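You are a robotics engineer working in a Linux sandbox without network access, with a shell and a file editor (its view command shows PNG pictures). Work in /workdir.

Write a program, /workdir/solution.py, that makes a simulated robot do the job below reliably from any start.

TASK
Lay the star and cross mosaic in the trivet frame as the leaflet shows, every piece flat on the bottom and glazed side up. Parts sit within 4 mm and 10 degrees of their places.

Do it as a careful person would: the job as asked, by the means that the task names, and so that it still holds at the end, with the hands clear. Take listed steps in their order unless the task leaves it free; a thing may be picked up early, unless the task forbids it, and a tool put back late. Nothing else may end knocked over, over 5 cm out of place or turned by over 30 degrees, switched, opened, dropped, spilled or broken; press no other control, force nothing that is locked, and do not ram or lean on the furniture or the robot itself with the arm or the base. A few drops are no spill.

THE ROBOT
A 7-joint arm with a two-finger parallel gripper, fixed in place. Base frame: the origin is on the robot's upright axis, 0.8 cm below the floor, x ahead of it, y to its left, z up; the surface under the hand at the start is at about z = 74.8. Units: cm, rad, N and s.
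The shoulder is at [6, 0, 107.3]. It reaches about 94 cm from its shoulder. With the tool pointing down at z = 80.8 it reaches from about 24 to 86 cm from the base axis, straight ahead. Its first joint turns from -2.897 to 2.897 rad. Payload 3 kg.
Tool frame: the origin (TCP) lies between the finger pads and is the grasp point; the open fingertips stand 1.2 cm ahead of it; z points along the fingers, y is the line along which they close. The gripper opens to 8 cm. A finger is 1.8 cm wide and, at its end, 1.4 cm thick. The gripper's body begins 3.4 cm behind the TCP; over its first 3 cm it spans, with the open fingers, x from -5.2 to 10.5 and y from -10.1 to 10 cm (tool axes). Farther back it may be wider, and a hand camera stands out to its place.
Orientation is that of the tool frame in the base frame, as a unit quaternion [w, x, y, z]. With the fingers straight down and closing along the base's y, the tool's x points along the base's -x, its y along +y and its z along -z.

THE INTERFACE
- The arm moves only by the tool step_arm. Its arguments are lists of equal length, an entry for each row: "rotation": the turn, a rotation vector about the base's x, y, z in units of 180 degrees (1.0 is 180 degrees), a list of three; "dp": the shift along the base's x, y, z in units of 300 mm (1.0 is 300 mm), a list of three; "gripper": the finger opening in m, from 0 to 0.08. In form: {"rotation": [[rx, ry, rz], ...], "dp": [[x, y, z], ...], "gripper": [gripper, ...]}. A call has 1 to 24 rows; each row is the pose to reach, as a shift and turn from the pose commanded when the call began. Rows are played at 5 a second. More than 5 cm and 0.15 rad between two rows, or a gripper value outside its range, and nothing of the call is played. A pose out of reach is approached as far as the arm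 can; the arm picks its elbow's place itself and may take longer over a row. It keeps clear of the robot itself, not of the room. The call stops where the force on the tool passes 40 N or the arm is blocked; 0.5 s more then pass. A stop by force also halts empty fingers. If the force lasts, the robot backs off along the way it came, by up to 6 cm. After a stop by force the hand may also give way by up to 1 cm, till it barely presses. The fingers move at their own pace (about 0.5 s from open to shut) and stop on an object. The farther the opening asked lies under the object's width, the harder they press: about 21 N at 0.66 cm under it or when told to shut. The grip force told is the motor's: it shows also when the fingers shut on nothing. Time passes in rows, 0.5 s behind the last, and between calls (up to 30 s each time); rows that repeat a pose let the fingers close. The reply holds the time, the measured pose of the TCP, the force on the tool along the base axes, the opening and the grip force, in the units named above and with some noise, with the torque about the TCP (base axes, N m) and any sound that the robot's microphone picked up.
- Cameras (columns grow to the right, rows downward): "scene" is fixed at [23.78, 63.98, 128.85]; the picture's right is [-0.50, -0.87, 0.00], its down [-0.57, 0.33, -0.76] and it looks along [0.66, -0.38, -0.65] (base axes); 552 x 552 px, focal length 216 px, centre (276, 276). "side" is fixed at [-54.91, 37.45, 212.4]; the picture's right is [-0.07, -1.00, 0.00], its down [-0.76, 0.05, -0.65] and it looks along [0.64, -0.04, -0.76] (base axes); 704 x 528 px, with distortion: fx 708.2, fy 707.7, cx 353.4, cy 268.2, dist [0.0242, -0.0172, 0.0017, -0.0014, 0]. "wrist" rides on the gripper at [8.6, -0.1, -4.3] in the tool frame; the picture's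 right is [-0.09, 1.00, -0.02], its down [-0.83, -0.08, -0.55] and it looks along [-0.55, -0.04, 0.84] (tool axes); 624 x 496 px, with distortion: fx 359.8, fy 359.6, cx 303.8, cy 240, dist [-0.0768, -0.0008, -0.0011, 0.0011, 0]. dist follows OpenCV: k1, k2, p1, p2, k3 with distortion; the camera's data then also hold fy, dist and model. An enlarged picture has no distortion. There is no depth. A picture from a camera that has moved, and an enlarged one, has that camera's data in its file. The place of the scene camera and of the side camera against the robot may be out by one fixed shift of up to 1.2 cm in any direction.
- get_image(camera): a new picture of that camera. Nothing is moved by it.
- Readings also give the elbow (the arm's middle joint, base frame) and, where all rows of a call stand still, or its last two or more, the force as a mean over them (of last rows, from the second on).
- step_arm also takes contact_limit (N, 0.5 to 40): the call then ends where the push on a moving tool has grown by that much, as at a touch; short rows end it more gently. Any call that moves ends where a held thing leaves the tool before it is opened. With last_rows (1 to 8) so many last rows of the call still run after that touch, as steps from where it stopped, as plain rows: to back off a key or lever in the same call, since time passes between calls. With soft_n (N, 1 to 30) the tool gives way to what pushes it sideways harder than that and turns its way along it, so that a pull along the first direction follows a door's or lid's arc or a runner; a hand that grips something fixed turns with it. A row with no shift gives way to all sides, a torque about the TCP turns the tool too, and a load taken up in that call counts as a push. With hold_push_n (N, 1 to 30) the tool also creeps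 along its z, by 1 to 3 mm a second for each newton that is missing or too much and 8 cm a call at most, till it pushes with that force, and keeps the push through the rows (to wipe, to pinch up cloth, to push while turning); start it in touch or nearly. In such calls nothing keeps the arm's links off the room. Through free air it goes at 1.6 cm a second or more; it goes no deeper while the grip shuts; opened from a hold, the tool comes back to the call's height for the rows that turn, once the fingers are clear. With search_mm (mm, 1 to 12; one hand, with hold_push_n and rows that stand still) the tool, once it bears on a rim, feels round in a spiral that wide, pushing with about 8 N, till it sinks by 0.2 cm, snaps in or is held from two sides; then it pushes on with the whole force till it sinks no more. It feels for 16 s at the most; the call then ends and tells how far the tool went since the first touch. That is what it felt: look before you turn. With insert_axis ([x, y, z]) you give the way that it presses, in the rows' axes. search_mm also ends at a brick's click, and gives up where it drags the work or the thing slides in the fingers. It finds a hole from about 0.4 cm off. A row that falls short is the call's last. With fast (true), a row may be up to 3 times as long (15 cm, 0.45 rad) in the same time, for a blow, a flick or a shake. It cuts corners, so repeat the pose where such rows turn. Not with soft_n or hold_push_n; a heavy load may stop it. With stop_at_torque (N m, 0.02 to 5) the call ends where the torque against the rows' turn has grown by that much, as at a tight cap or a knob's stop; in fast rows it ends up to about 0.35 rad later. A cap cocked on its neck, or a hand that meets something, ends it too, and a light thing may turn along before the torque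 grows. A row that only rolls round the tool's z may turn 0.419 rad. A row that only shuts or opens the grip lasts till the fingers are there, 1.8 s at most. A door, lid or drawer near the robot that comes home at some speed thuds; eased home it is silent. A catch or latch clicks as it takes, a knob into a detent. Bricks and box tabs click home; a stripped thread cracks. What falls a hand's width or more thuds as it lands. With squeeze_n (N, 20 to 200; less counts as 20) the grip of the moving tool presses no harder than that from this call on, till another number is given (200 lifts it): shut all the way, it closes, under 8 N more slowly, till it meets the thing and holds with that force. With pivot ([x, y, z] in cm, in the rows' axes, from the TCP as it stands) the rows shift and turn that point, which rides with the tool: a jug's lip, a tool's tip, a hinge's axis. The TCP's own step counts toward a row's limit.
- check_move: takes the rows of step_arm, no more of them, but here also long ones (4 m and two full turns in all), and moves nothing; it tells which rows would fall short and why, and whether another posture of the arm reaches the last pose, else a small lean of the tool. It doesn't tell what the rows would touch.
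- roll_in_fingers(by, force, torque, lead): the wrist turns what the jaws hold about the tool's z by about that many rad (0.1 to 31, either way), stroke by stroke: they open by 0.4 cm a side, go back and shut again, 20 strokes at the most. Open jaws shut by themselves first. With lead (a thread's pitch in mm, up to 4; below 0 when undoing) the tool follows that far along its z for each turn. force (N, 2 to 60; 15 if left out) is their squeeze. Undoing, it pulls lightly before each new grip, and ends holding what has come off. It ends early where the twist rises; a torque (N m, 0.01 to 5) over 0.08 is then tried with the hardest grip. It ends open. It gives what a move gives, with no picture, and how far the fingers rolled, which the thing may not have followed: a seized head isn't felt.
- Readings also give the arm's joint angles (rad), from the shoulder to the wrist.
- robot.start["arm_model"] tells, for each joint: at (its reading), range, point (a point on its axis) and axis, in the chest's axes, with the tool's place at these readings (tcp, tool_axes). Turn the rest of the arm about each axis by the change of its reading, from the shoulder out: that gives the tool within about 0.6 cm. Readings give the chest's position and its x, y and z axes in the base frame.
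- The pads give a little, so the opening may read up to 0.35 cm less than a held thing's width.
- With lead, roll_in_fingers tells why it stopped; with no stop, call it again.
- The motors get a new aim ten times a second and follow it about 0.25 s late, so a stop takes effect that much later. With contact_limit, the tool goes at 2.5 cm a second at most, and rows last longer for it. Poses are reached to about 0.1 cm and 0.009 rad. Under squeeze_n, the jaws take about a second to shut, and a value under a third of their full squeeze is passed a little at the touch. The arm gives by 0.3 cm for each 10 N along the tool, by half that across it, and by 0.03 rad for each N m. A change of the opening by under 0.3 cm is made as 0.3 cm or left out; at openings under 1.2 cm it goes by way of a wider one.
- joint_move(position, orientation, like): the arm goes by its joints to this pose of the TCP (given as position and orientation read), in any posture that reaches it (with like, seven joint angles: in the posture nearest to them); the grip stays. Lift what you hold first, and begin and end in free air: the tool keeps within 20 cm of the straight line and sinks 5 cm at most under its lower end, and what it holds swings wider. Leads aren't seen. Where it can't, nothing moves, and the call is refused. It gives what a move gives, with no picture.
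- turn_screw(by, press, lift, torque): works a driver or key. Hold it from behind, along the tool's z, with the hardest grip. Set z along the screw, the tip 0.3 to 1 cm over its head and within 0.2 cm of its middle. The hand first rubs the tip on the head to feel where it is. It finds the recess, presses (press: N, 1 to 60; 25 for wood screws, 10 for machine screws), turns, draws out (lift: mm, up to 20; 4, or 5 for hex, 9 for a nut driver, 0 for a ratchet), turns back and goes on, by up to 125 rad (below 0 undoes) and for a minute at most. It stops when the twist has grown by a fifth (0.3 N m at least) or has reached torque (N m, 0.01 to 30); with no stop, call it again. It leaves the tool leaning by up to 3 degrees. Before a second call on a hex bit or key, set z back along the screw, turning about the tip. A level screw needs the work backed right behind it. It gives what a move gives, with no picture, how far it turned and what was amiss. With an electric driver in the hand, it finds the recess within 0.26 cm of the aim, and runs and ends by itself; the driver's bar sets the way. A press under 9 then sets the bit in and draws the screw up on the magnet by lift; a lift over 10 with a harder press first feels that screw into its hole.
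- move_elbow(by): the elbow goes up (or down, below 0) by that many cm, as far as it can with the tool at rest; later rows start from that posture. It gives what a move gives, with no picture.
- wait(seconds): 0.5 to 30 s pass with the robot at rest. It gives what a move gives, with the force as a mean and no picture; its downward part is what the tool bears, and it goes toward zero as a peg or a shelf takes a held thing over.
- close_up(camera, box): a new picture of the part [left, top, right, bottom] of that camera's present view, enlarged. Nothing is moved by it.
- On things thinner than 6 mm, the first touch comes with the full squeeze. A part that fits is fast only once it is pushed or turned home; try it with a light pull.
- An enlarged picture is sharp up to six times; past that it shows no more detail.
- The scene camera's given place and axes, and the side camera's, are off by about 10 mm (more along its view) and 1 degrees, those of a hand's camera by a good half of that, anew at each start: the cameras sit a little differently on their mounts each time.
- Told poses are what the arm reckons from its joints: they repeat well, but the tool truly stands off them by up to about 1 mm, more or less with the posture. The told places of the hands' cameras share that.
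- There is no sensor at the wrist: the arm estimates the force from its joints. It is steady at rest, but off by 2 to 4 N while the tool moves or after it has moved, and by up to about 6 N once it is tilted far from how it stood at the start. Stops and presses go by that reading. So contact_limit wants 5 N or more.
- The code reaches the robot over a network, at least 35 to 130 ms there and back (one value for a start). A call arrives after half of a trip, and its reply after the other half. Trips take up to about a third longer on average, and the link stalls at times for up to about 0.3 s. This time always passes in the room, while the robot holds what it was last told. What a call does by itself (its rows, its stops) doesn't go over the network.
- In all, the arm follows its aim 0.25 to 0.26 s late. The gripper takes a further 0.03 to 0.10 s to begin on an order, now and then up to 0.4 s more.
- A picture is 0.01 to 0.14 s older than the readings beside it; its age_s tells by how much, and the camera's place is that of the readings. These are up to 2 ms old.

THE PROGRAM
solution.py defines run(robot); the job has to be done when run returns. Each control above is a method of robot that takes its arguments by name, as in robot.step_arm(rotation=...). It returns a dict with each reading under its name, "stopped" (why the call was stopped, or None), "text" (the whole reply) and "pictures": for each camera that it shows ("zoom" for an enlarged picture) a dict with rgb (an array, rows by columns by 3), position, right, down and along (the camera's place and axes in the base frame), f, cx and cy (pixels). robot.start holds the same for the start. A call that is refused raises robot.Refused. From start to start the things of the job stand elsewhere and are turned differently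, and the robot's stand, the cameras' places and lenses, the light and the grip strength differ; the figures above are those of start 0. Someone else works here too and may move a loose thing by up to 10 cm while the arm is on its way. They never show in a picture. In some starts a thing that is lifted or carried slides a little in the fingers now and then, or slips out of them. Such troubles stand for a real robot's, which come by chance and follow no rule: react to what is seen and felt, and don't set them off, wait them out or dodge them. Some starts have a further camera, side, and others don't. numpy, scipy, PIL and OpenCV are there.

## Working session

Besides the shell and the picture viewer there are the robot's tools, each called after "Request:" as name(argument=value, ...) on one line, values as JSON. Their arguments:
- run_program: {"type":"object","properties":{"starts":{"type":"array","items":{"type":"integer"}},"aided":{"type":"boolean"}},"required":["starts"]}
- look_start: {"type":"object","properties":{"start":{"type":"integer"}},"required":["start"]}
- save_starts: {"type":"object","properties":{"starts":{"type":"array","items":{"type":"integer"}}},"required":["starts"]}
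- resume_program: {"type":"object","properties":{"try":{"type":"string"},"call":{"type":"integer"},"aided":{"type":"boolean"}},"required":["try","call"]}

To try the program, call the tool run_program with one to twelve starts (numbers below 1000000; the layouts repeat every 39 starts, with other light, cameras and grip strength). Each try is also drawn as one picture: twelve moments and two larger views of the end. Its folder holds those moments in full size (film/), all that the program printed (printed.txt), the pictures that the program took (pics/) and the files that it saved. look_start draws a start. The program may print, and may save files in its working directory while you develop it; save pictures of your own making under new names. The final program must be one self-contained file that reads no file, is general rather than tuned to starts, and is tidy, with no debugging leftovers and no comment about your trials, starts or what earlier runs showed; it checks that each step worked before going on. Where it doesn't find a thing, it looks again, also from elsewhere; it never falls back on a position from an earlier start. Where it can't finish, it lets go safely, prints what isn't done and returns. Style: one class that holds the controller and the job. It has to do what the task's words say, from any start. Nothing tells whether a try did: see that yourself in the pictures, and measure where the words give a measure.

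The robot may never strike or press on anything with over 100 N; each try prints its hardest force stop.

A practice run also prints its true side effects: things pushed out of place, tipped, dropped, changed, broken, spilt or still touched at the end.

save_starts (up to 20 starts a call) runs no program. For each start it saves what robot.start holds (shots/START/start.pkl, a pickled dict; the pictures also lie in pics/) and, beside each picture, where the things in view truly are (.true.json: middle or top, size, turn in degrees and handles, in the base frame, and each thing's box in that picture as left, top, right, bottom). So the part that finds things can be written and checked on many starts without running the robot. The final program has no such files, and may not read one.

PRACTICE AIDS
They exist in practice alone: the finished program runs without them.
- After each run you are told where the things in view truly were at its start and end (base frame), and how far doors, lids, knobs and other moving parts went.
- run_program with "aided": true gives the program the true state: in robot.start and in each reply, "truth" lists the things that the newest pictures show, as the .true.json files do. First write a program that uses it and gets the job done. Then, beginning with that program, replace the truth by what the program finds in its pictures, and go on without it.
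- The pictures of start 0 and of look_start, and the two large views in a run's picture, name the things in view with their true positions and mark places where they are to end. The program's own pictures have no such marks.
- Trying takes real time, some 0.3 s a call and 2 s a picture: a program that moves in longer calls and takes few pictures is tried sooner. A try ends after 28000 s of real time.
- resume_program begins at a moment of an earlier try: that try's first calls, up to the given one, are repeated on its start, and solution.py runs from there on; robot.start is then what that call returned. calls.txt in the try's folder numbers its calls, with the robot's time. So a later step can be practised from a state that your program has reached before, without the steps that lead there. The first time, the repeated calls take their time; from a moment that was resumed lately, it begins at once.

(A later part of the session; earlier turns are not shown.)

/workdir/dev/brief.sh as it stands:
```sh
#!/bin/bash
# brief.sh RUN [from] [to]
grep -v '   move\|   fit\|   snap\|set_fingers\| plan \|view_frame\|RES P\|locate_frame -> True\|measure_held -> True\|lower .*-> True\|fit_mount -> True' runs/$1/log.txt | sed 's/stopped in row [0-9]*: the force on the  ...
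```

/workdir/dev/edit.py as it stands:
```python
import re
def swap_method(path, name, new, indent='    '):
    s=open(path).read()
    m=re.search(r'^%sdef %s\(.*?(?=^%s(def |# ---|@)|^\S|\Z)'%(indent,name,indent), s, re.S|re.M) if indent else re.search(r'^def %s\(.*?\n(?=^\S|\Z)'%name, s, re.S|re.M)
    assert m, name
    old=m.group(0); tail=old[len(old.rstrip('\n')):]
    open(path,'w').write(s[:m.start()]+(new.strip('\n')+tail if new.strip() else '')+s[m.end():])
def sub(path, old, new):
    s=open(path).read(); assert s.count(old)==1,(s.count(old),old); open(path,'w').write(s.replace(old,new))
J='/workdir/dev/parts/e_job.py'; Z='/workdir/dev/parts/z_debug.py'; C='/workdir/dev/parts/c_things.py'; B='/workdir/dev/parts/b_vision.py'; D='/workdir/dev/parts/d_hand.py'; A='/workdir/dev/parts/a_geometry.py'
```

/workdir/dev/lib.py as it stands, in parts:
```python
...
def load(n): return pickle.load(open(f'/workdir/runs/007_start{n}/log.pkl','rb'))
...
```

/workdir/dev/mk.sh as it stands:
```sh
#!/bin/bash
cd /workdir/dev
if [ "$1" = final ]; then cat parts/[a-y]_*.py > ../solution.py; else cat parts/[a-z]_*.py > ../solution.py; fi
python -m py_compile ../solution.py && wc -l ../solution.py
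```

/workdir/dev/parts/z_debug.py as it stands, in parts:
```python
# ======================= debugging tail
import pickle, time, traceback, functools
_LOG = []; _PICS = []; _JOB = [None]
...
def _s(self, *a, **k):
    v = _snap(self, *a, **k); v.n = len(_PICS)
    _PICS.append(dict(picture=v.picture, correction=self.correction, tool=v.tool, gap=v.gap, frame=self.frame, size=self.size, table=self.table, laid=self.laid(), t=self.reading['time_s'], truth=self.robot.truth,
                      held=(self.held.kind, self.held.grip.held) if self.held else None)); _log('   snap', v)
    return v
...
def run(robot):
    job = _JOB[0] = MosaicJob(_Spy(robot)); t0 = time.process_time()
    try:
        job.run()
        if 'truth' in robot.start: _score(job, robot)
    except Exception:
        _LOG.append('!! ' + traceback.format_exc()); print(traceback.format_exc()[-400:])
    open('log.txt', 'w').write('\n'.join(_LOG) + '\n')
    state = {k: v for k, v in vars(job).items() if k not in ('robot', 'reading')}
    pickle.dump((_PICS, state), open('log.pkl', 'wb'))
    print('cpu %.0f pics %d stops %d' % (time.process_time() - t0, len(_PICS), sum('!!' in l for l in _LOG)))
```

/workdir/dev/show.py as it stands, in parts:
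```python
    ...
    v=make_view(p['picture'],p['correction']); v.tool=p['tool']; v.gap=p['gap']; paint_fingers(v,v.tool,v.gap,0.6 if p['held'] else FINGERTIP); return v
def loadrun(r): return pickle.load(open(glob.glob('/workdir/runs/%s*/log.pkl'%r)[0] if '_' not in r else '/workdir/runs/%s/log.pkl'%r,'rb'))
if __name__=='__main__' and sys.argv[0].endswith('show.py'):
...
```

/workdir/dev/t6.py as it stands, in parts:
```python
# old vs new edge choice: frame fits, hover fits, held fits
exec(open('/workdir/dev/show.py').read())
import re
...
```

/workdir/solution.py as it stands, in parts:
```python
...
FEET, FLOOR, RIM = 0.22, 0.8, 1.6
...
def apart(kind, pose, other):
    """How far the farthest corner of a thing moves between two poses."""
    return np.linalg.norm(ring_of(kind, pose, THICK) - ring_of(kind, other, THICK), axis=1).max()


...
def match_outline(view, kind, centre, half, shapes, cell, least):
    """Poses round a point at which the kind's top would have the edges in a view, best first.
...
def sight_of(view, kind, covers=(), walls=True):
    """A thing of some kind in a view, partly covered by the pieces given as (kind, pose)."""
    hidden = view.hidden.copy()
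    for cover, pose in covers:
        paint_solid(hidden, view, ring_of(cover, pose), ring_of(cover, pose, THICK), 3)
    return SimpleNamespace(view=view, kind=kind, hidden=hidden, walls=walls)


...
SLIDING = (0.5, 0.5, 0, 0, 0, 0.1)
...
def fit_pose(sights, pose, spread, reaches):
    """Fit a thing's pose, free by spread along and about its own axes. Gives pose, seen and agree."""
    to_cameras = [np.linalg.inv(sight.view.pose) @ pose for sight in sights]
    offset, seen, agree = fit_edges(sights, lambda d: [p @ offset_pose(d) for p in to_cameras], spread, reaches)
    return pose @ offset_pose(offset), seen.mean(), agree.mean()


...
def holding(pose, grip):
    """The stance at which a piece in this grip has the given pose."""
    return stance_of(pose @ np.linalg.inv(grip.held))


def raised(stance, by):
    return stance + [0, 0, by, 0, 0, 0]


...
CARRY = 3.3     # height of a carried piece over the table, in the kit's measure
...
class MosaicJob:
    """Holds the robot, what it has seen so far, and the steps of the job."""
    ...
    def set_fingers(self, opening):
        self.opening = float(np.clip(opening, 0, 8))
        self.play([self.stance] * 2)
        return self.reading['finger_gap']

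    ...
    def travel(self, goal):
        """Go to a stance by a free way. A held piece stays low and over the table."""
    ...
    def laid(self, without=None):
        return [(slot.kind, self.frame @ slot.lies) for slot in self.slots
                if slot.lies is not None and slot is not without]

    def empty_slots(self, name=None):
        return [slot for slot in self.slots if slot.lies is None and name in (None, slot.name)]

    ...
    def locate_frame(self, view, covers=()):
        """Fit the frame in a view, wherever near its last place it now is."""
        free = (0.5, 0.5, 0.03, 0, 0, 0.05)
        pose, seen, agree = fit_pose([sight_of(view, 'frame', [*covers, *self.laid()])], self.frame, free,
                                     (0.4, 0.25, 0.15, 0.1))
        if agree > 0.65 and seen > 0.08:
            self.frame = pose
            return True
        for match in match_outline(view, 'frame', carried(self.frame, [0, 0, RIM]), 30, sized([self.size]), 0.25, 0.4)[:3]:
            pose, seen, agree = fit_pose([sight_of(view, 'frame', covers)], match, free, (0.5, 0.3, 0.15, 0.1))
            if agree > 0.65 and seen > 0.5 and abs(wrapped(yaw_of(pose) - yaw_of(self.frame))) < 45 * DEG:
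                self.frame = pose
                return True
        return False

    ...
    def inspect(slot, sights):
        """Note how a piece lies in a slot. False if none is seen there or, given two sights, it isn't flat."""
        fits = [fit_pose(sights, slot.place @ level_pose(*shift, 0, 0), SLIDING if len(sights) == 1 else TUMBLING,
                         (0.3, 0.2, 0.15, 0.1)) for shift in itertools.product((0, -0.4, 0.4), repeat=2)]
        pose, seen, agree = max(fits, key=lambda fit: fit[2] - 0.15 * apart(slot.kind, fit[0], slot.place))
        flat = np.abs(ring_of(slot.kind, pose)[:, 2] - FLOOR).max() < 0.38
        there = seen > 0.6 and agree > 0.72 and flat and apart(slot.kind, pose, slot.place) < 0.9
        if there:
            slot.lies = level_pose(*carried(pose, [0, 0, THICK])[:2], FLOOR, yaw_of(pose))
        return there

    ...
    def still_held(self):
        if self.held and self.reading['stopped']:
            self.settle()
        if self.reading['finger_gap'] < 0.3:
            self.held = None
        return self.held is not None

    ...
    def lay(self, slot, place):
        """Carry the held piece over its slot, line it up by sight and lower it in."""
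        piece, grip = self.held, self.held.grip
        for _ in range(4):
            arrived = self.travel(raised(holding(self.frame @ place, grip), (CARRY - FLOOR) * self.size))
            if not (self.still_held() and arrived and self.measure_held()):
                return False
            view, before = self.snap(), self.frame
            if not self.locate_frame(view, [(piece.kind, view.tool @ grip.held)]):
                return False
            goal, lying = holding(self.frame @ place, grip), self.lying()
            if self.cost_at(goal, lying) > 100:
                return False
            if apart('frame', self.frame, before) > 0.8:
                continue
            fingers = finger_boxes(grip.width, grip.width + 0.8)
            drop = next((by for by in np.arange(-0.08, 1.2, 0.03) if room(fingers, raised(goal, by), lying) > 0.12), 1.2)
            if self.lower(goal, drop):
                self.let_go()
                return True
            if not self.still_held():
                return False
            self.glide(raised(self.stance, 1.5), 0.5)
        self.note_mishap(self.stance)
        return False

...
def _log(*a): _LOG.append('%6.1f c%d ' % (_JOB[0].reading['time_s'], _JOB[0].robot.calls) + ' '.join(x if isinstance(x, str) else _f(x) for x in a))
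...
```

View /workdir/dev/m2.png

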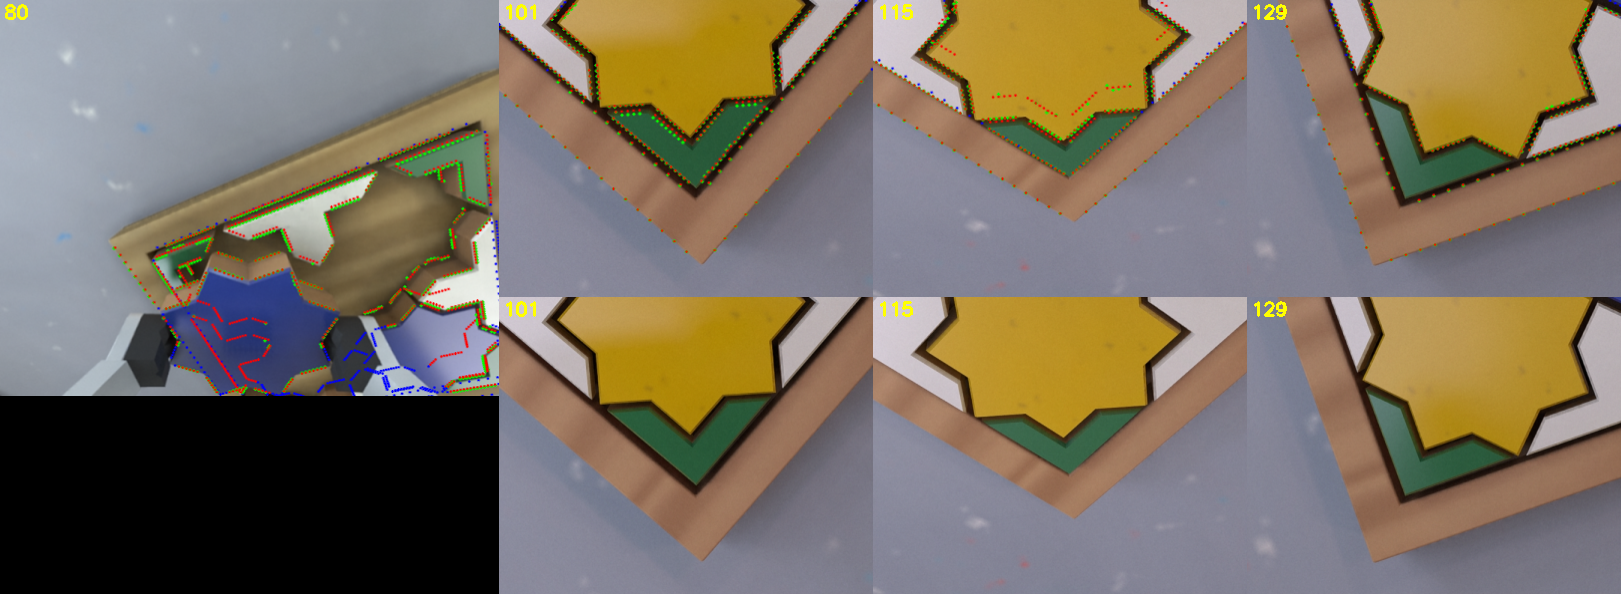

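```bash
cd /workdir && python3 - <<'E'
exec(open('dev/edit.py').read())
sub(J,'''            self.frame = pose
            return True
        for match in match_outline(view, 'frame', carried''','''            self.frame = pose
            return True
        fits = [fit_pose([sight_of(view, kind, covers, walls=False)], pose, 0.05 * np.array(SLIDING), (0.1, 0.1))
                for kind, pose in self.laid()]
        if sum(seen for _, seen, agree in fits if agree > 0.75) > 1.1:
            return True
        for match in match_outline(view, 'frame', carried''')
sub(J,'"""Fit the frame in a view, wherever near its last place it now is."""','"""Make sure of the frame\'s place by its edges or by the pieces in it; else look for it near by."""')
sub(J,'''        there = seen > 0.6 and agree > 0.72 and flat and apart(slot.kind, pose, slot.place) < 0.9
''','''        as_before = slot.lies is not None and apart(slot.kind, pose, slot.lies) < 0.2
        there = seen > 0.6 and agree > (0.6 if as_before else 0.72) and flat and apart(slot.kind, pose, slot.place) < 0.9
''')
sub(J,'''            if not self.locate_frame(view, [(piece.kind, view.tool @ grip.held)]):
                return False
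''','''            if not self.locate_frame(view, [(piece.kind, view.tool @ grip.held)]):
                break
''')
open('dev/inject.py','w').write('''

# ---- drop injection
_RNG = [None]; _PLAN = {}
_lay0 = MosaicJob.lay
def _lay(self, slot, place):
    if _RNG[0] is None:
        _RNG[0] = np.random.default_rng(int(1e4 * abs(self.frame[0, 3])) + SEED)
        _PLAN['at'] = set(_RNG[0].choice(DROPS_AMONG, NDROPS, replace=False).tolist()); _PLAN['n'] = -1
    rng = _RNG[0]; n = 13 - len(self.empty_slots())
    if n not in _PLAN['at']: return _lay0(self, slot, place)
    _PLAN['at'].discard(n)
    goal = raised(holding(self.frame @ place, self.held.grip), (CARRY - FLOOR) * self.size)
    way = self.stance - goal; d = np.linalg.norm(way[:2]); back = rng.choice([rng.uniform(0, 1.0), rng.uniform(1, 4), rng.uniform(2, 9)])
    at = goal + way * min(back / d, 1); at[2] = goal[2]
    self.travel(at)
    if not self.still_held(): return False
    self.set_fingers(self.reading['finger_gap'] + 0.6); self.robot.wait(seconds=0.5); self.set_fingers(0)
    _log('!! INJECT', self.held.name, 'n', str(n), 'back', back)
    self.still_held()
    return False
MosaicJob.lay = _lay
''')
E
dev/mk.sh; cat dev/inject.py >> solution.py; echo "SEED = 1; NDROPS = 3; DROPS_AMONG = list(range(13))" >> solution.py; python -m py_compile solution.py
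```

```text
1565 ../solution.py
```

Request:
run_program(starts=[0,2,4,9,10,11,13,14,16,33,36,12], aided=true)

```text
start 0: the simulator could not run this start; take another

start 2: the program ran to its end; ended at 789 s after 667 calls; force stops 0; side effects: none; picture: runs/020_start2/film.png
truly, at the start (base frame, cm): trivet frame middle [38.7, 51.0, 74.0], turned -37.0 degrees; corner piece middle [9.1, 73.0, 73.9], turned -45.0 degrees; edge piece middle [68.6, 37.8, 73.9], turned 146.0 degrees; star piece middle [14.8, 54.0, 73.9], turned -112.0 degrees; corner piece middle [53.4, 60.3, 73.9], turned -4.0 degrees; edge piece middle [25.4, 76.1, 73.9], turned -179.0 degrees; star piece middle [49.0, 34.3, 73.9], turned 39.0 degrees; corner piece middle [46.4, 66.4, 73.9], turned 134.0 degrees; edge piece middle [46.0, 26.0, 73.9], turned -169.0 degrees; star piece middle [24.2, 58.9, 73.9], turned -85.0 degrees; corner piece middle [31.5, 37.2, 73.9], turned 124.0 degrees; edge piece middle [3.5, 60.5, 73.9], turned -140.0 degrees; star piece middle [57.5, 54.7, 73.9], turned -69.0 degrees; cross piece middle [60.5, 27.2, 73.9], turned 125.0 degrees
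truly, at the end (base frame, cm): trivet frame middle [38.7, 51.0, 74.0], turned -37.0 degrees; corner piece middle [34.3, 52.8, 74.6], turned -37.0 degrees; edge piece middle [38.0, 49.9, 74.6], turned -39.0 degrees; star piece middle [44.9, 54.2, 74.6], turned 143.0 degrees; corner piece middle [39.8, 59.9, 74.6], turned -127.0 degrees; edge piece middle [43.5, 57.2, 74.6], turned 143.0 degrees; star piece middle [41.4, 49.3, 74.6], turned -82.0 degrees; corner piece middle [47.1, 54.4, 74.6], turned 143.0 degrees; edge piece middle [37.0, 56.3, 74.6], turned -127.0 degrees; star piece middle [36.5, 53.0, 74.6], turned -37.0 degrees; corner piece middle [41.7, 47.1, 74.6], turned 52.0 degrees; edge piece middle [44.5, 50.9, 74.6], turned 52.0 degrees; star piece middle [40.1, 57.7, 74.6], turned 8.0 degrees; cross piece middle [40.8, 53.5, 74.6], turned 143.0 degrees; leaflet middle [64.4, 69.6, 87.6], turned -45.0 degrees
All pieces lie flat, at most 1.8 mm off their places.
worst mm/dz/deg [2.  0.2 2. ]
cpu 87 pics 222 stops 4

start 4: the program did not end by itself; ended at 540 s after 524 calls; force stops 0; side effects: none; picture: runs/020_start4/film.png
truly, at the start (base frame, cm): trivet frame middle [62.0, 28.8, 75.6], turned -54.0 degrees; corner piece middle [73.4, 13.6, 75.4], turned -35.0 degrees; edge piece middle [20.1, 46.9, 75.4], turned 159.0 degrees; star piece middle [44.1, 59.9, 75.4], turned -5.0 degrees; corner piece middle [77.1, 5.6, 75.4], turned 127.0 degrees; edge piece middle [68.5, 17.4, 75.4], turned -94.0 degrees; star piece middle [39.6, 35.6, 75.4], turned -146.0 degrees; corner piece middle [40.9, 73.6, 75.4], turned 44.0 degrees; edge piece middle [40.7, 49.1, 75.4], turned -135.0 degrees; star piece middle [55.1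, 57.7, 75.4], turned 10.0 degrees; corner piece middle [32.2, 60.2, 75.4], turned -56.0 degrees; edge piece middle [79.6, 19.1, 75.4], turned -86.0 degrees; star piece middle [60.4, 10.2, 75.4], turned -99.0 degrees; cross piece middle [53.6, 66.7, 75.4], turned -124.0 degrees
truly, at the end (base frame, cm): trivet frame middle [62.0, 28.8, 75.6], turned -54.0 degrees; corner piece middle [63.8, 24.0, 76.2], turned 37.0 degrees; edge piece middle [20.1, 46.9, 75.4], turned 159.0 degrees; star piece middle [44.1, 59.9, 75.4], turned -5.0 degrees; corner piece middle [71.5, 29.9, 76.2], turned 127.0 degrees; edge piece middle [68.5, 17.4, 75.4], turned -94.0 degrees; star piece middle [39.6, 35.6, 75.4], turned -146.0 degrees; corner piece middle [64.9, 36.4, 76.2], turned 140.0 degrees; edge piece middle [40.7, 49.1, 75.4], turned -135.0 degrees; star piece middle [55.1, 57.7, 75.4], turned 10.0 degrees; corner piece middle [58.1, 32.0, 76.2], turned -53.0 degrees; edge piece middle [79.6, 19.1, 75.4], turned -86.0 degrees; star piece middle [60.4, 10.2, 75.4], turned -99.0 degrees; cross piece middle [53.6, 66.7, 75.4], turned -124.0 degrees; number five tile middle [5.7, 62.6, 79.3], turned -49.0 degrees; thumb nut middle [9.5, 71.8, 75.4], turned -54.0 degrees
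The job is not finished: no corner was found that lies glazed side up.
Not in place: corner, edge, edge, edge, edge, blue star, blue star, yellow star, yellow star, cross.
worst mm/dz/deg [375.6   8.  140. ]

start 9: the program ran to its end; ended at 876 s after 774 calls; force stops 0; side effects: none; picture: runs/020_start9/film.png
truly, at the start (base frame, cm): trivet frame middle [50.6, 31.4, 74.2], turned -28.0 degrees; corner piece middle [45.8, 15.2, 74.0], turned -119.0 degrees; edge piece middle [39.8, 39.6, 74.0], turned -38.0 degrees; star piece middle [32.2, 32.4, 74.0], turned -31.0 degrees; corner piece middle [53.2, 18.3, 74.0], turned 152.0 degrees; edge piece middle [82.0, 20.3, 74.0], turned -157.0 degrees; star piece middle [34.1, 64.2, 74.0], turned -67.0 degrees; corner piece middle [72.2, 33.9, 74.0], turned -140.0 degrees; edge piece middle [23.7, 67.4, 74.0], turned 146.0 degrees; star piece middle [56.0, 9.1, 74.0], turned -161.0 degrees; corner piece middle [69.6, 15.6, 74.0], turned -26.0 degrees; edge piece middle [65.8, 24.1, 74.0], turned 61.0 degrees; star piece middle [24.4, 48.9, 74.0], turned -117.0 degrees; cross piece middle [37.5, 52.9, 74.0], turned -11.0 degrees; number five tile middle [0.6, 60.3, 78.0], turned -41.0 degrees; sprig tile middle [-4.7, 64.9, 78.0], turned -41.0 degrees
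truly, at the end (base frame, cm): trivet frame middle [50.7, 31.5, 74.2], turned -29.0 degrees; corner piece middle [45.9, 32.6, 74.8], turned -28.0 degrees; edge piece middle [54.8, 38.6, 74.8], turned 151.0 degrees; star piece middle [48.1, 33.3, 74.8], turned -29.0 degrees; corner piece middle [58.8, 36.5, 74.8], turned 151.0 degrees; edge piece middle [56.6, 32.2, 74.8], turned 62.0 degrees; star piece middle [53.6, 30.1, 74.8], turned -29.0 degrees; corner piece middle [50.4, 40.9, 74.8], turned -120.0 degrees; edge piece middle [50.1, 30.3, 74.8], turned -29.0 degrees; star piece middle [56.7, 35.7, 74.8], turned -119.0 degrees; corner piece middle [54.3, 28.0, 74.8], turned 61.0 degrees; edge piece middle [48.2, 36.8, 74.8], turned -119.0 degrees; star piece middle [51.1, 38.7, 74.8], turned -74.0 degrees; cross piece middle [52.4, 34.4, 74.8], turned 151.0 degrees; leaflet middle [75.2, 58.8, 87.0], turned -45.0 degrees
All pieces lie flat, at most 1.8 mm off their places.
worst mm/dz/deg [2.4 0.1 1. ]
cpu 96 pics 309 stops 8

start 10: the program ran to its end; ended at 824 s after 688 calls; force stops 0; side effects: none; picture: runs/020_start10/film.png
truly, at the start (base frame, cm): trivet frame middle [45.2, 34.4, 75.1], turned -43.0 degrees; corner piece middle [39.5, 19.3, 74.9], turned -164.0 degrees; edge piece middle [16.9, 49.5, 74.9], turned 133.0 degrees; star piece middle [7.1, 54.2, 74.9], turned -54.0 degrees; corner piece middle [51.2, 3.9, 74.9], turned 106.0 degrees; edge piece middle [47.9, 16.5, 74.9], turned -151.0 degrees; star piece middle [31.7, 40.7, 74.9], turned -147.0 degrees; corner piece middle [33.2, 71.7, 74.9], turned 25.0 degrees; edge piece middle [24.2, 43.6, 74.9], turned 152.0 degrees; star piece middle [77.0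, 22.2, 74.9], turned 28.0 degrees; corner piece middle [40.9, 11.6, 74.9], turned 117.0 degrees; edge piece middle [61.9, 15.6, 74.9], turned 38.0 degrees; star piece middle [27.5, 57.7, 74.9], turned -97.0 degrees; cross piece middle [61.5, 41.8, 74.9], turned 120.0 degrees; number five tile middle [-8.4, 65.9, 78.8], turned -45.0 degrees; thumb nut middle [1.0, 75.7, 75.0], turned -95.0 degrees
truly, at the end (base frame, cm): trivet frame middle [50.9, 28.3, 75.1], turned -45.0 degrees; corner piece middle [46.8, 30.7, 75.7], turned -44.0 degrees; edge piece middle [50.0, 27.4, 75.7], turned -46.0 degrees; star piece middle [49.0, 30.6, 75.7], turned -90.0 degrees; corner piece middle [53.4, 37.1, 75.7], turned -136.0 degrees; edge piece middle [56.6, 27.4, 75.7], turned 45.0 degrees; star piece middle [53.3, 26.3, 75.7], turned -135.0 degrees; corner piece middle [53.2, 24.0, 75.7], turned 44.0 degrees; edge piece middle [50.0, 34.0, 75.7], turned -135.0 degrees; star piece middle [57.7, 30.7, 75.7], turned 135.0 degrees; corner piece middle [60.0, 30.6, 75.7], turned 136.0 degrees; edge piece middle [56.5, 33.9, 75.7], turned 136.0 degrees; star piece middle [53.3, 35.0, 75.7], turned -90.0 degrees; cross piece middle [53.3, 30.6, 75.7], turned 134.0 degrees; leaflet middle [67.4, 57.6, 88.3], turned -47.0 degrees
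All pieces lie flat, at most 1.9 mm off their places.
worst mm/dz/deg [2.7 0.5 1. ]
cpu 89 pics 250 stops 7

start 11: the program ran to its end; ended at 898 s after 821 calls; force stops 0; side effects: none; picture: runs/020_start11/film.png
truly, at the start (base frame, cm): trivet frame middle [56.1, 30.4, 75.1], turned -51.0 degrees; corner piece middle [40.6, 37.3, 74.9], turned -165.0 degrees; edge piece middle [33.5, 59.1, 74.9], turned -19.0 degrees; star piece middle [59.5, 3.2, 74.9], turned -84.0 degrees; corner piece middle [72.5, 7.2, 74.9], turned 138.0 degrees; edge piece middle [80.7, 27.9, 74.9], turned -36.0 degrees; star piece middle [42.7, 62.9, 74.9], turned -143.0 degrees; corner piece middle [69.9, -8.1, 74.9], turned 167.0 degrees; edge piece middle [88.0, 12.1, 74.9], turned 24.0 degrees; star piece middle [51.2, 53.3, 74.9], turned 171.0 degrees; corner piece middle [85.4, 21.8, 74.9], turned 99.0 degrees; edge piece middle [30.4, 35.9, 74.9], turned -167.0 degrees; star piece middle [49.9, 41.9, 74.9], turned 43.0 degrees; cross piece middle [59.0, 49.1, 74.9], turned 155.0 degrees
truly, at the end (base frame, cm): trivet frame middle [56.1, 30.4, 75.1], turned -51.0 degrees; corner piece middle [58.1, 25.5, 75.7], turned 38.0 degrees; edge piece middle [54.9, 29.6, 75.7], turned -51.0 degrees; star piece middle [63.7, 32.1, 75.7], turned 174.0 degrees; corner piece middle [66.0, 31.9, 75.7], turned 128.0 degrees; edge piece middle [55.8, 36.6, 75.7], turned -142.0 degrees; star piece middle [58.4, 28.0, 75.7], turned 85.0 degrees; corner piece middle [51.8, 33.6, 75.7], turned -50.0 degrees; edge piece middle [62.8, 35.8, 75.7], turned 128.0 degrees; star piece middle [54.2, 33.2, 75.7], turned 174.0 degrees; corner piece middle [59.6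, 39.8, 75.7], turned -143.0 degrees; edge piece middle [62.0, 28.8, 75.7], turned 40.0 degrees; star piece middle [59.4, 37.4, 75.7], turned -52.0 degrees; cross piece middle [59.0, 32.7, 75.7], turned 128.0 degrees; leaflet middle [81.1, 54.0, 88.3], turned -48.0 degrees
All pieces lie flat, at most 1.8 mm off their places.
worst mm/dz/deg [1.6 0.7 2. ]
cpu 101 pics 359 stops 7

start 13: the program ran to its end; ended at 868 s after 795 calls; force stops 0; side effects: none; picture: runs/020_start13/film.png
truly, at the start (base frame, cm): trivet frame middle [49.1, 29.7, 75.0], turned -32.0 degrees; corner piece middle [64.0, 13.5, 74.8], turned -140.0 degrees; edge piece middle [44.0, 63.0, 74.8], turned 76.0 degrees; star piece middle [35.1, 42.8, 74.8], turned 118.0 degrees; corner piece middle [28.0, 47.6, 74.8], turned 147.0 degrees; edge piece middle [47.4, 46.9, 74.8], turned -113.0 degrees; star piece middle [36.6, 57.6, 74.8], turned 88.0 degrees; corner piece middle [22.0, 33.3, 74.8], turned 73.0 degrees; edge piece middle [46.7, 14.7, 74.8], turned -22.0 degrees; star piece middle [71.9, 29.5, 74.8], turned 37.0 degrees; corner piece middle [36.7, 18.2, 74.8], turned -57.0 degrees; edge piece middle [28.4, 31.7, 74.8], turned -129.0 degrees; star piece middle [23.0, 61.0, 74.8], turned 114.0 degrees; cross piece middle [64.4, 20.9, 74.8], turned 68.0 degrees; number five tile middle [4.6, 61.0, 78.9], turned -42.0 degrees; sprig tile middle [-0.7, 65.8, 78.9], turned -42.0 degrees
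truly, at the end (base frame, cm): trivet frame middle [49.1, 29.7, 75.0], turned -32.0 degrees; corner piece middle [52.5, 26.0, 75.6], turned 58.0 degrees; edge piece middle [53.4, 36.8, 75.6], turned 149.0 degrees; star piece middle [46.6, 31.6, 75.6], turned 149.0 degrees; corner piece middle [44.3, 31.0, 75.6], turned -32.0 degrees; edge piece middle [46.8, 35.2, 75.6], turned -122.0 degrees; star piece middle [52.0, 28.2, 75.6], turned -167.0 degrees; corner piece middle [57.7, 34.1, 75.6], turned 149.0 degrees; edge piece middle [55.1, 30.2, 75.6], turned 59.0 degrees; star piece middle [55.5, 33.7, 75.6], turned 59.0 degrees; corner piece middle [49.4, 39.3, 75.6], turned -122.0 degrees; edge piece middle [48.5, 28.6, 75.6], turned -31.0 degrees; star piece middle [50.0, 37.0, 75.6], turned 13.0 degrees; cross piece middle [51.0, 32.6, 75.6], turned -32.0 degrees; leaflet middle [75.9, 53.4, 87.4], turned -46.0 degrees
All pieces lie flat, at most 1.7 mm off their places.
worst mm/dz/deg [1.8 0.1 1. ]
cpu 96 pics 290 stops 10

start 14: the program ran to its end; ended at 716 s after 610 calls; force stops 0; side effects: none; picture: runs/020_start14/film.png
truly, at the start (base frame, cm): trivet frame middle [54.2, 26.2, 74.5], turned -35.0 degrees; corner piece middle [35.1, 29.7, 74.2], turned 2.0 degrees; edge piece middle [32.4, 50.3, 74.2], turned 171.0 degrees; star piece middle [77.2, 22.8, 74.2], turned -25.0 degrees; corner piece middle [75.0, 2.0, 74.2], turned 20.0 degrees; edge piece middle [56.6, 50.3, 74.2], turned -98.0 degrees; star piece middle [44.9, 43.3, 74.2], turned -11.0 degrees; corner piece middle [41.6, 62.8, 74.2], turned 102.0 degrees; edge piece middle [27.7, 32.2, 74.2], turned -170.0 degrees; star piece middle [70.4, -5.3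, 74.2], turned -112.0 degrees; corner piece middle [69.6, 27.8, 74.2], turned -35.0 degrees; edge piece middle [80.0, 14.9, 74.2], turned 38.0 degrees; star piece middle [61.5, 5.0, 74.2], turned 137.0 degrees; cross piece middle [23.2, 56.6, 74.2], turned 22.0 degrees
truly, at the end (base frame, cm): trivet frame middle [54.2, 26.2, 74.5], turned -35.0 degrees; corner piece middle [49.4, 28.0, 75.1], turned -33.0 degrees; edge piece middle [52.2, 32.0, 75.1], turned -125.0 degrees; star piece middle [51.7, 28.3, 75.1], turned 100.0 degrees; corner piece middle [63.3, 30.3, 75.1], turned 145.0 degrees; edge piece middle [59.1, 33.2, 75.1], turned 145.0 degrees; star piece middle [55.4, 33.7, 75.1], turned 10.0 degrees; corner piece middle [57.6, 22.3, 75.1], turned 55.0 degrees; edge piece middle [60.3, 26.3, 75.1], turned 55.0 degrees; star piece middle [60.9, 29.9, 75.1], turned -125.0 degrees; corner piece middle [55.0, 36.1, 75.1], turned -125.0 degrees; edge piece middle [53.4, 25.1, 75.1], turned -35.0 degrees; star piece middle [57.1, 24.6, 75.1], turned -80.0 degrees; cross piece middle [56.2, 29.1, 75.1], turned -125.0 degrees; leaflet middle [76.0, 53.7, 86.2], turned -38.0 degrees
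All pieces lie flat, at most 1.8 mm off their places.
worst mm/dz/deg [1.7 0.5 2. ]
cpu 75 pics 213 stops 5

start 16: the simulator could not run this start; take another

start 33: the program ran to its end; ended at 879 s after 783 calls; force stops 0; side effects: none; picture: runs/020_start33/film.png
truly, at the start (base frame, cm): trivet frame middle [61.2, 18.4, 75.5], turned -32.0 degrees; corner piece middle [54.2, 53.0, 75.3], turned -13.0 degrees; edge piece middle [79.7, -2.9, 75.3], turned -159.0 degrees; star piece middle [46.3, 10.4, 75.3], turned -48.0 degrees; corner piece middle [77.0, -16.0, 75.3], turned -43.0 degrees; edge piece middle [33.8, 31.4, 75.3], turned 174.0 degrees; star piece middle [67.4, -6.9, 75.3], turned -169.0 degrees; corner piece middle [46.4, 21.6, 75.3], turned 14.0 degrees; edge piece middle [45.3, 41.3, 75.3], turned -114.0 degrees; star piece middle [59.6, 39.3, 75.3], turned 166.0 degrees; corner piece middle [84.0, 15.5, 75.3], turned -67.0 degrees; edge piece middle [68.4, 5.4, 75.3], turned -157.0 degrees; star piece middle [75.8, 29.2, 75.3], turned -56.0 degrees; cross piece middle [35.8, 19.6, 75.3], turned 162.0 degrees
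truly, at the end (base frame, cm): trivet frame middle [61.2, 18.4, 75.5], turned -32.0 degrees; corner piece middle [64.6, 14.5, 76.1], turned 61.0 degrees; edge piece middle [60.5, 17.3, 76.1], turned -32.0 degrees; star piece middle [67.5, 22.4, 76.1], turned 58.0 degrees; corner piece middle [61.5, 28.2, 76.1], turned -123.0 degrees; edge piece middle [65.6, 25.6, 76.1], turned 148.0 degrees; star piece middle [64.2, 16.9, 76.1], turned -167.0 degrees; corner piece middle [56.4, 19.8, 76.1], turned -33.0 degrees; edge piece middle [58.9, 24.0, 76.1], turned -122.0 degrees; star piece middle [58.6, 20.4, 76.1], turned -167.0 degrees; corner piece middle [69.8, 23.0, 76.1], turned 148.0 degrees; edge piece middle [67.2, 18.9, 76.1], turned 58.0 degrees; star piece middle [62.1, 25.9, 76.1], turned -77.0 degrees; cross piece middle [63.0, 21.4, 76.1], turned 58.0 degrees; leaflet middle [84.8, 43.9, 88.5], turned -38.0 degrees
All pieces lie flat, at most 2.0 mm off their places.
worst mm/dz/deg [1.5 0.3 3. ]
cpu 94 pics 312 stops 7

start 36: the program ran to its end; ended at 738 s after 629 calls; force stops 0; side effects: none; picture: runs/020_start36/film.png
truly, at the start (base frame, cm): trivet frame middle [64.2, 32.5, 74.7], turned 69.0 degrees; corner piece middle [38.1, 47.0, 74.5], turned 66.0 degrees; edge piece middle [29.9, 39.6, 74.5], turned 125.0 degrees; star piece middle [43.9, 55.0, 74.5], turned -144.0 degrees; corner piece middle [69.9, 2.3, 74.5], turned -136.0 degrees; edge piece middle [58.6, 68.0, 74.5], turned 77.0 degrees; star piece middle [48.8, 21.4, 74.5], turned 127.0 degrees; corner piece middle [52.9, 48.5, 74.5], turned 147.0 degrees; edge piece middle [75.1, 7.6, 74.5], turned -178.0 degrees; star piece middle [39.3,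 66.8, 74.5], turned -124.0 degrees; corner piece middle [62.3, 16.2, 74.5], turned 84.0 degrees; edge piece middle [46.2, 36.2, 74.5], turned -23.0 degrees; star piece middle [82.8, 16.9, 74.5], turned -78.0 degrees; cross piece middle [55.3, 15.6, 74.5], turned 12.0 degrees
truly, at the end (base frame, cm): trivet frame middle [64.2, 32.5, 74.7], turned 69.0 degrees; corner piece middle [54.7, 30.9, 75.3], turned -21.0 degrees; edge piece middle [59.2, 29.2, 75.3], turned -21.0 degrees; star piece middle [62.7, 29.6, 75.3], turned -66.0 degrees; corner piece middle [67.2, 36.6, 75.3], turned 159.0 degrees; edge piece middle [62.8, 38.5, 75.3], turned 159.0 degrees; star piece middle [65.1, 35.6, 75.3], turned 69.0 degrees; corner piece middle [63.8, 27.5, 75.3], turned 69.0 degrees; edge piece middle [65.5, 32.0, 75.3], turned 69.0 degrees; star piece middle [58.9, 38.0, 75.3], turned -66.0 degrees; corner piece middle [58.0, 40.2, 75.3], turned -112.0 degrees; edge piece middle [56.4, 35.5, 75.3], turned -110.0 degrees; star piece middle [56.8, 31.9, 75.3], turned 159.0 degrees; cross piece middle [60.9, 33.8, 75.3], turned -21.0 degrees; leaflet middle [84.4, 55.7, 87.1], turned -38.0 degrees
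All pieces lie flat, at most 1.9 mm off their places.
worst mm/dz/deg [2.4 0.1 1. ]
cpu 80 pics 215 stops 4

start 12: the simulator could not run this start; take another
```

```bash
cd /workdir; for s in 0 16 12 4; do echo == $s; ls -la runs/020_start$s 2>&1 | head -12; tail -3 runs/020_start$s/printed.txt; tail -2 runs/020_start$s/calls.txt | cut -c1-200; done; free -m; dmesg 2>/dev/null | tail -8; W=190 dev/brief.sh 020_start4 | tail -52
```

```text
== 0
total 148824
drwxr-xr-x  4 agent agent      4096 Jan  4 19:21 .
drwxr-xr-x 90 agent agent      4096 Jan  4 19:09 ..
drwxr-xr-x  2 agent agent     36864 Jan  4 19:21 .link
-rw-r--r--  1 agent agent 152150967 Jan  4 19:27 log.pkl
-rw-r--r--  1 agent agent     78289 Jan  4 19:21 log.txt
drwxr-xr-x  2 agent agent     20480 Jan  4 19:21 pics
-rw-r--r--  1 agent agent        84 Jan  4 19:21 printed.txt
-rw-r--r--  1 agent agent     84221 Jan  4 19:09 solution.py
All pieces lie flat, at most 1.5 mm off their places.
worst mm/dz/deg [2.3 0.7 3. ]
== 16
total 152
drwxr-xr-x  4 agent agent  4096 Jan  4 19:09 .
drwxr-xr-x 90 agent agent  4096 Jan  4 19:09 ..
drwxr-xr-x  2 agent agent 36864 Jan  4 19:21 .link
drwxr-xr-x  2 agent agent 20480 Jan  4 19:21 pics
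-rw-r--r--  1 agent agent     0 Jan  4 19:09 printed.txt
-rw-r--r--  1 agent agent 84221 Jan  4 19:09 solution.py
== 12
total 156
drwxr-xr-x  4 agent agent  4096 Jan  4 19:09 .
drwxr-xr-x 90 agent agent  4096 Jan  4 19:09 ..
drwxr-xr-x  2 agent agent 36864 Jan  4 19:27 .link
drwxr-xr-x  2 agent agent 20480 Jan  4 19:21 pics
-rw-r--r--  1 agent agent     0 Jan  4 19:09 printed.txt
-rw-r--r--  1 agent agent 84221 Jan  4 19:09 solution.py
== 4
total 104904
drwxr-xr-x  4 agent agent      4096 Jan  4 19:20 .
drwxr-xr-x 90 agent agent      4096 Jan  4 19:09 ..
-rw-r--r--  1 agent agent     10557 Jan  1  1970 calls.txt
drwxr-xr-x  2 agent agent      4096 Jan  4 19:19 film
-rw-r--r--  1 agent agent    891961 Jan  1  1970 film.png
-rw-r--r--  1 agent agent 106327656 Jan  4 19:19 log.pkl
-rw-r--r--  1 agent agent     58058 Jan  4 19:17 log.txt
drwxr-xr-x  2 agent agent     20480 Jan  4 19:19 pics
-rw-r--r--  1 agent agent       208 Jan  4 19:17 printed.txt
-rw-r--r--  1 agent agent     84221 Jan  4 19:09 solution.py
The job is not finished: no corner was found that lies glazed side up.
Not in place: corner, edge, edge, edge, edge, blue star, blue star, yellow star, yellow star, cross.
worst mm/dz/deg [375.6   8.  140. ]
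523 539.6 s step_arm
524 539.7 s get_image
               total        used        free      shared  buff/cache   available
Mem:            3984         362        3635          13         221        3622
Swap:              0           0           0
  73.1 c52 survey -> None 13 blblcococococrededededyeye [0.75, 0.77, 1.30, 1.21] 1156
  93.2 c63 take <corner P(71.28 13.16 74.78 y-35.0)> <P(1.96 -0.47 1.89 y180.0) 0.74 0.00> -> True
 112.0 c79 lay <corner P(6.40 -6.40 0.80 y90.0)> P(6.40 -6.40 0.80 y90.0) -> True
 123.1 c88 slide <corner P(6.40 -6.40 0.80 y90.0)> P(63.50 22.12 75.56 y36.3) P(63.45 21.92 75.56 y36.0) -> True
 138.1 c99 take <corner P(30.11 60.66 74.78 y-56.5)> <P(1.96 0.47 1.89 y-90.0) 0.74 0.00> -> True
 159.3 c116 lay <corner P(-6.40 -6.40 0.80 y0.0)> P(-6.40 -6.40 0.80 y0.0) -> True
 174.3 c127 take <corner P(79.16 5.30 74.78 y126.2)> <P(1.96 -0.47 1.89 y180.0) 0.74 0.00> -> True
 193.9 c143 lay <corner P(6.40 6.40 0.80 y180.0)> P(6.40 6.40 0.80 y180.0) -> True
 208.7 c154 take <corner P(40.89 71.49 74.78 y44.0)> <P(2.15 -0.47 1.52 y180.0 t10.0) 0.74 1.46> -> True
 222.1 c162 !! INJECT corner n 3 back 0.67
 231.3 c195 notice_tumbled [view37, view51] corner [64.78 30.86 74.75] -> None []
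 231.3 c195 review corner -> None
 241.7 c201 notice_tumbled [view65, view66] corner [64.61 38.96 75.98] -> None []
 241.7 c201 look_for corner S(64.61 38.96 79.93 y213.3 l10.0 r0.0) -> None
 250.2 c233 notice_tumbled [view67, view81] corner [64.78 30.88 74.77] -> None []
 250.2 c233 review corner -> None
 339.8 c322 notice_tumbled [view113, view127] corner [64.79 30.9  74.78] -> None []
 339.8 c322 review corner -> None
 356.3 c329 notice_tumbled [view141, view142] corner [55.88 24.42 75.98] -> None []
 356.3 c329 look_for corner [55.88 24.42 74.77] -> None
 364.6 c361 notice_tumbled [view143, view157] corner [64.8  30.85 74.79] -> None []
 364.6 c361 review corner -> None
 385.0 c372 notice_tumbled [view171, view172] corner [71.24 21.99 75.98] -> None []
 385.0 c372 look_for corner [71.24 21.99 74.77] -> None
 392.9 c404 notice_tumbled [view173, view187] corner [64.79 30.91 74.77] -> None []
 392.9 c404 review corner -> None
 403.9 c410 notice_tumbled [view201, view202] corner [73.67 37.34 75.98] -> None []
 403.9 c410 look_for corner [73.67 37.34 74.77] -> None
 412.4 c442 notice_tumbled [view203, view217] corner [64.77 30.91 74.77] -> None []
 412.4 c442 review corner -> None
 435.4 c453 notice_tumbled [view231, view232] corner [58.31 39.78 75.98] -> None []
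 435.4 c453 look_for corner [58.31 39.78 74.77] -> None
 456.9 c465 notice_tumbled [view233, view234] corner [53.76 66.58 75.98] -> None []
 456.9 c465 look_for corner [53.76 66.58 74.78] -> None
 466.4 c473 notice_tumbled [view235, view236] corner [55.21 57.68 75.98] -> None []
 466.4 c473 look_for corner [55.21 57.68 74.78] -> None
 474.4 c479 notice_tumbled [view237, view238] corner [78.07 18.9  75.98] -> None []
 474.4 c479 look_for corner [78.07 18.9  74.78] -> None
 480.8 c485 notice_tumbled [view239, view240] corner [66.98 17.3  75.98] -> None []
 480.8 c485 look_for corner [66.98 17.3  74.78] -> None
 497.9 c494 notice_tumbled [view241, view242] corner [60.36 10.13 75.98] -> None []
 497.9 c494 look_for corner [60.36 10.13 74.78] -> None
 510.0 c501 notice_tumbled [view243, view244] corner [39.79 35.49 75.98] -> None []
 510.0 c501 look_for corner [39.79 35.49 74.78] -> None
 519.3 c509 notice_tumbled [view245, view246] corner [44.36 59.82 75.98] -> None []
 519.3 c509 look_for corner [44.36 59.82 74.78] -> None
 526.1 c515 notice_tumbled [view247, view248] corner [39.79 50.18 75.98] -> None []
 526.1 c515 look_for corner [39.79 50.18 74.78] -> None
 538.2 c522 locate_frame -> False P(64.47 30.83 74.78 y-54.2)
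 538.2 c522 notice_tumbled [view249, view250] corner [20.8  48.42 75.98] -> None []
 538.2 c522 look_for corner [20.8  48.42 74.78] -> None
 539.6 c523 SCORE [[1.0, 0.0, 1.0], [0.7, 0.0, 1.0], [1.8, 0.0, 1.0], [16.1, 0.0, 76.0], [130.4, 8.0, 40.0], [96.0, 8.0, 130.0], [162.9, 8.0, 140.0], [185.3, 8.0, 50.0], [218.4, 8.0, 0.0], [tail: cannot open 'runs/020_start0/calls.txt' for reading: No such file or directory
tail: cannot open 'runs/020_start16/calls.txt' for reading: No such file or directory
tail: cannot open 'runs/020_start12/calls.txt' for reading: No such file or directory
```

```bash
cd /workdir && ls runs/020_start4/pics | sed -n '1,6p;70,82p'; ls runs/020_start4/pics | wc -l; cat runs/020_start4/pics/$(ls runs/020_start4/pics | grep zoom.json | head -1) | head -c 600; cat dev/lib.py | head -40
```

```text
000_scene.json
000_scene.png
000_side.json
000_side.png
000_wrist.json
000_wrist.png
156_zoom.png
158_wrist.json
158_wrist.png
166_zoom.json
166_zoom.png
171_wrist.json
171_wrist.png
172_zoom.json
172_zoom.png
177_wrist.json
177_wrist.png
195_wrist.json
195_wrist.png
510
{"position": [57.64, 18.46, 84.27], "right": [-0.6391, 0.7687, 0.0243], "down": [0.6645, 0.536, 0.5206], "along": [0.3872, 0.3488, -0.8535], "f": 1026.3, "cx": 281.7, "cy": -269.2, "age_s": 0.046}import glob,pickle,time,json,sys
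for _f in sorted(glob.glob('/workdir/dev/parts/[a-y]_*.py')): exec(compile(open(_f).read(),_f,'exec'))
STARTS=[1,3,5,7,12,20,22,28,29,31,36,37]
def load(n): return pickle.load(open(f'/workdir/runs/007_start{n}/log.pkl','rb'))
def pic(o): return list(o['pictures'].values())[0]
def truth(n): return json.load(open(f'/workdir/shots/{n%39}/pics/000_scene.true.json'))['things']
def true_frame(T):
    t=[t for t in T if t['name']=='trivet frame'][0]; s=t['size'][1]/22.4; y=t['yaw']*DEG
    c=np.array(t['centre'][:2])+turned([0,3.5*s],y); return c[0],c[1],t['foot_top_z'][0],y,s
def true_pieces(T,s):
    out=[]
    for t in T:
        if t['name'].endswith(' piece') and t['name'].split()[0] in OUTLINE:
            k=t['name'].split()[0]; y=t['yaw']*DEG
            c=np.array(t['centre'][:2])-turned(np.array({'edge':(0,1.58),'corner':(1.53,1.53)}.get(k,(0,0)))*s,y); out.append((k,c[0],c[1],y))
    return out
def draw(im,view,kind,pose,k=1,reach=0.1,off=(0,0),sight=None):
    tc=np.linalg.inv(view.pose)@pose; e=find_edges(sight or sight_of(view,kind),tc,reach); px=to_pixels(view,carried(tc,e.points))
    for p,t,w,s in zip(px,e.targets,e.weights,e.shown):
        if w>0.3: cv2.circle(im,tuple(int(v) for v in np.round(((t-off+.5)*k-.5)*16)),16,(0,255,0),-1,16,4)
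        if np.abs(p).max()<3000: cv2.circle(im,tuple(int(v) for v in np.round(((p-off+.5)*k-.5)*16)),10,(0,0,255) if s else (255,0,0),-1,16,4)
def sheet(ims,nc,name='/workdir/dev/m.png'):
    ims=list(ims)
    while len(ims)%nc: ims.append(ims[0]*0)
    cv2.imwrite(name,np.vstack([np.hstack(ims[k:k+nc]) for k in range(0,len(ims),nc)]))
np.set_printoptions(precision=3,suppress=True,linewidth=200)
def calib(n,L,verbose=False):
    F=true_frame(truth(n))
    views=[make_view(pic(o),np.eye(4)) for o in L if o['tag']=='calib']
    loc=[]
    for v in views:
        f=match_outline(v,'frame',F[:2],24,F[2]+1.5,np.arange(0.86,1.17,0.025),0.25,0.3)[0]
        P=lambda d: np.linalg.inv(v.pose)@level_pose(f[1]+d[0],f[2]+d[1],F[2],f[3]+d[2],f[4]+d[3])
        d,seen,ag=fit_edges([sight_of(v,'frame')],lambda d:[P(d)],[1,1,.1,.05],[.6,.4,.25]); loc.append(P(d))
    model=lambda d:[np.linalg.inv(v.told@offset_pose(d[:6]))@level_pose(f[1]+d[6],f[2]+d[7],F[2]+d[8],f[3]+d[9],f[4]+d[10]) for v in views]
    spread=np.array([.5,.5,.5,.01,.01,.01,2,2,.03,.1,.1])
    from scipy.optimize import least_squares
    C=at_height(WELL,RIM)
    d0=least_squares(lambda d:np.r_[np.concatenate([(to_pixels(v,carried(a,C))-to_pixels(v,carried(b,C))).ravel() for v,a,b in zip(views,model(d*spread),loc)]),d],np.zeros(11)).x*spread
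    d,seen,ag=fit_edges([sight_of(v,'frame') for v in views],lambda d:model(d0+d),spread,[.25,.2,.15,.15]); d+=d0
```

```bash
cd /workdir && python3 - <<'E'
exec(open('dev/edit.py').read())
sub(Z,"_PICS.append(dict(picture=v.picture, ","_PICS.append(dict(picture={k: x for k, x in v.picture.items() if k != 'rgb'}, call=self.robot.calls, ")
sub(Z,"import pickle, time, traceback, functools","import pickle, time, traceback, functools, resource")
sub(Z,"print('cpu %.0f pics %d stops %d' % (time.process_time() - t0, len(_PICS), sum('!!' in l for l in _LOG)))","print('cpu %.0f pics %d stops %d MB %d' % (time.process_time() - t0, len(_PICS), sum('!!' in l for l in _LOG), resource.getrusage(0).ru_maxrss / 1024))")
sub('dev/show.py',"def loadrun(r): return pickle.load(open(glob.glob('/workdir/runs/%s*/log.pkl'%r)[0] if '_' not in r else '/workdir/runs/%s/log.pkl'%r,'rb'))",
'''class Lazy(dict):
    def __missing__(self,k):
        if k!='rgb': raise KeyError(k)
        return cv2.imread(self['file'])[...,::-1].copy()
def loadrun(r):
    f=glob.glob('/workdir/runs/%s*/log.pkl'%r)[0] if '_' not in r else '/workdir/runs/%s/log.pkl'%r
    P,S=pickle.load(open(f,'rb'))
    for p in P:
        if 'rgb' not in p['picture']: p['picture']=Lazy(p['picture'],file=glob.glob(f[:-7]+'pics/%03d_*.png'%p['call'])[0])
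    return P,S''')
E
grep 'snap view3[0-9]' runs/020_start4/log.txt | head; python3 -c "
import cv2,numpy as np,glob
fs=['166_wrist','170_zoom','185_zoom']
fs=[f for f in sorted(glob.glob('runs/020_start4/pics/*.png')) if 162<int(f.split('/')[-1][:3])<200]
print([f.split('/')[-1] for f in fs])
cv2.imwrite('dev/m.png',np.hstack([cv2.imread(fs[i]) for i in (0,4,min(18,len(fs)-1))]))"
```

```text
 166.3 c123    snap view30
 179.5 c131    snap view31
 181.1 c133    snap view32
 189.9 c140    snap view33
 195.1 c145    snap view34
 195.1 c146    snap view35
 200.7 c150    snap view36
 226.2 c166    snap view37
 226.2 c167    snap view38
 226.2 c168    snap view39
['166_zoom.png', '171_wrist.png', '172_zoom.png', '177_wrist.png', '195_wrist.png', '196_zoom.png', '197_zoom.png', '198_zoom.png', '199_zoom.png']Traceback (most recent call last):
  File "<string>", line 6, in <module>
    cv2.imwrite('dev/m.png',np.hstack([cv2.imread(fs[i]) for i in (0,4,min(18,len(fs)-1))]))
                            ~~~~~~~~~^^^^^^^^^^^^^^^^^^^^^^^^^^^^^^^^^^^^^^^^^^^^^^^^^^^^^^
    return _nx.concatenate(arrs, 1, dtype=dtype, casting=casting)
           ~~~~~~~~~~~~~~~^^^^^^^^^^^^^^^^^^^^^^^^^^^^^^^^^^^^^^^
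ValueError: all the input array dimensions except for the concatenation axis must match exactly, but along dimension 0, the array at index 0 has size 497 and the array at index 1 has size 496
```

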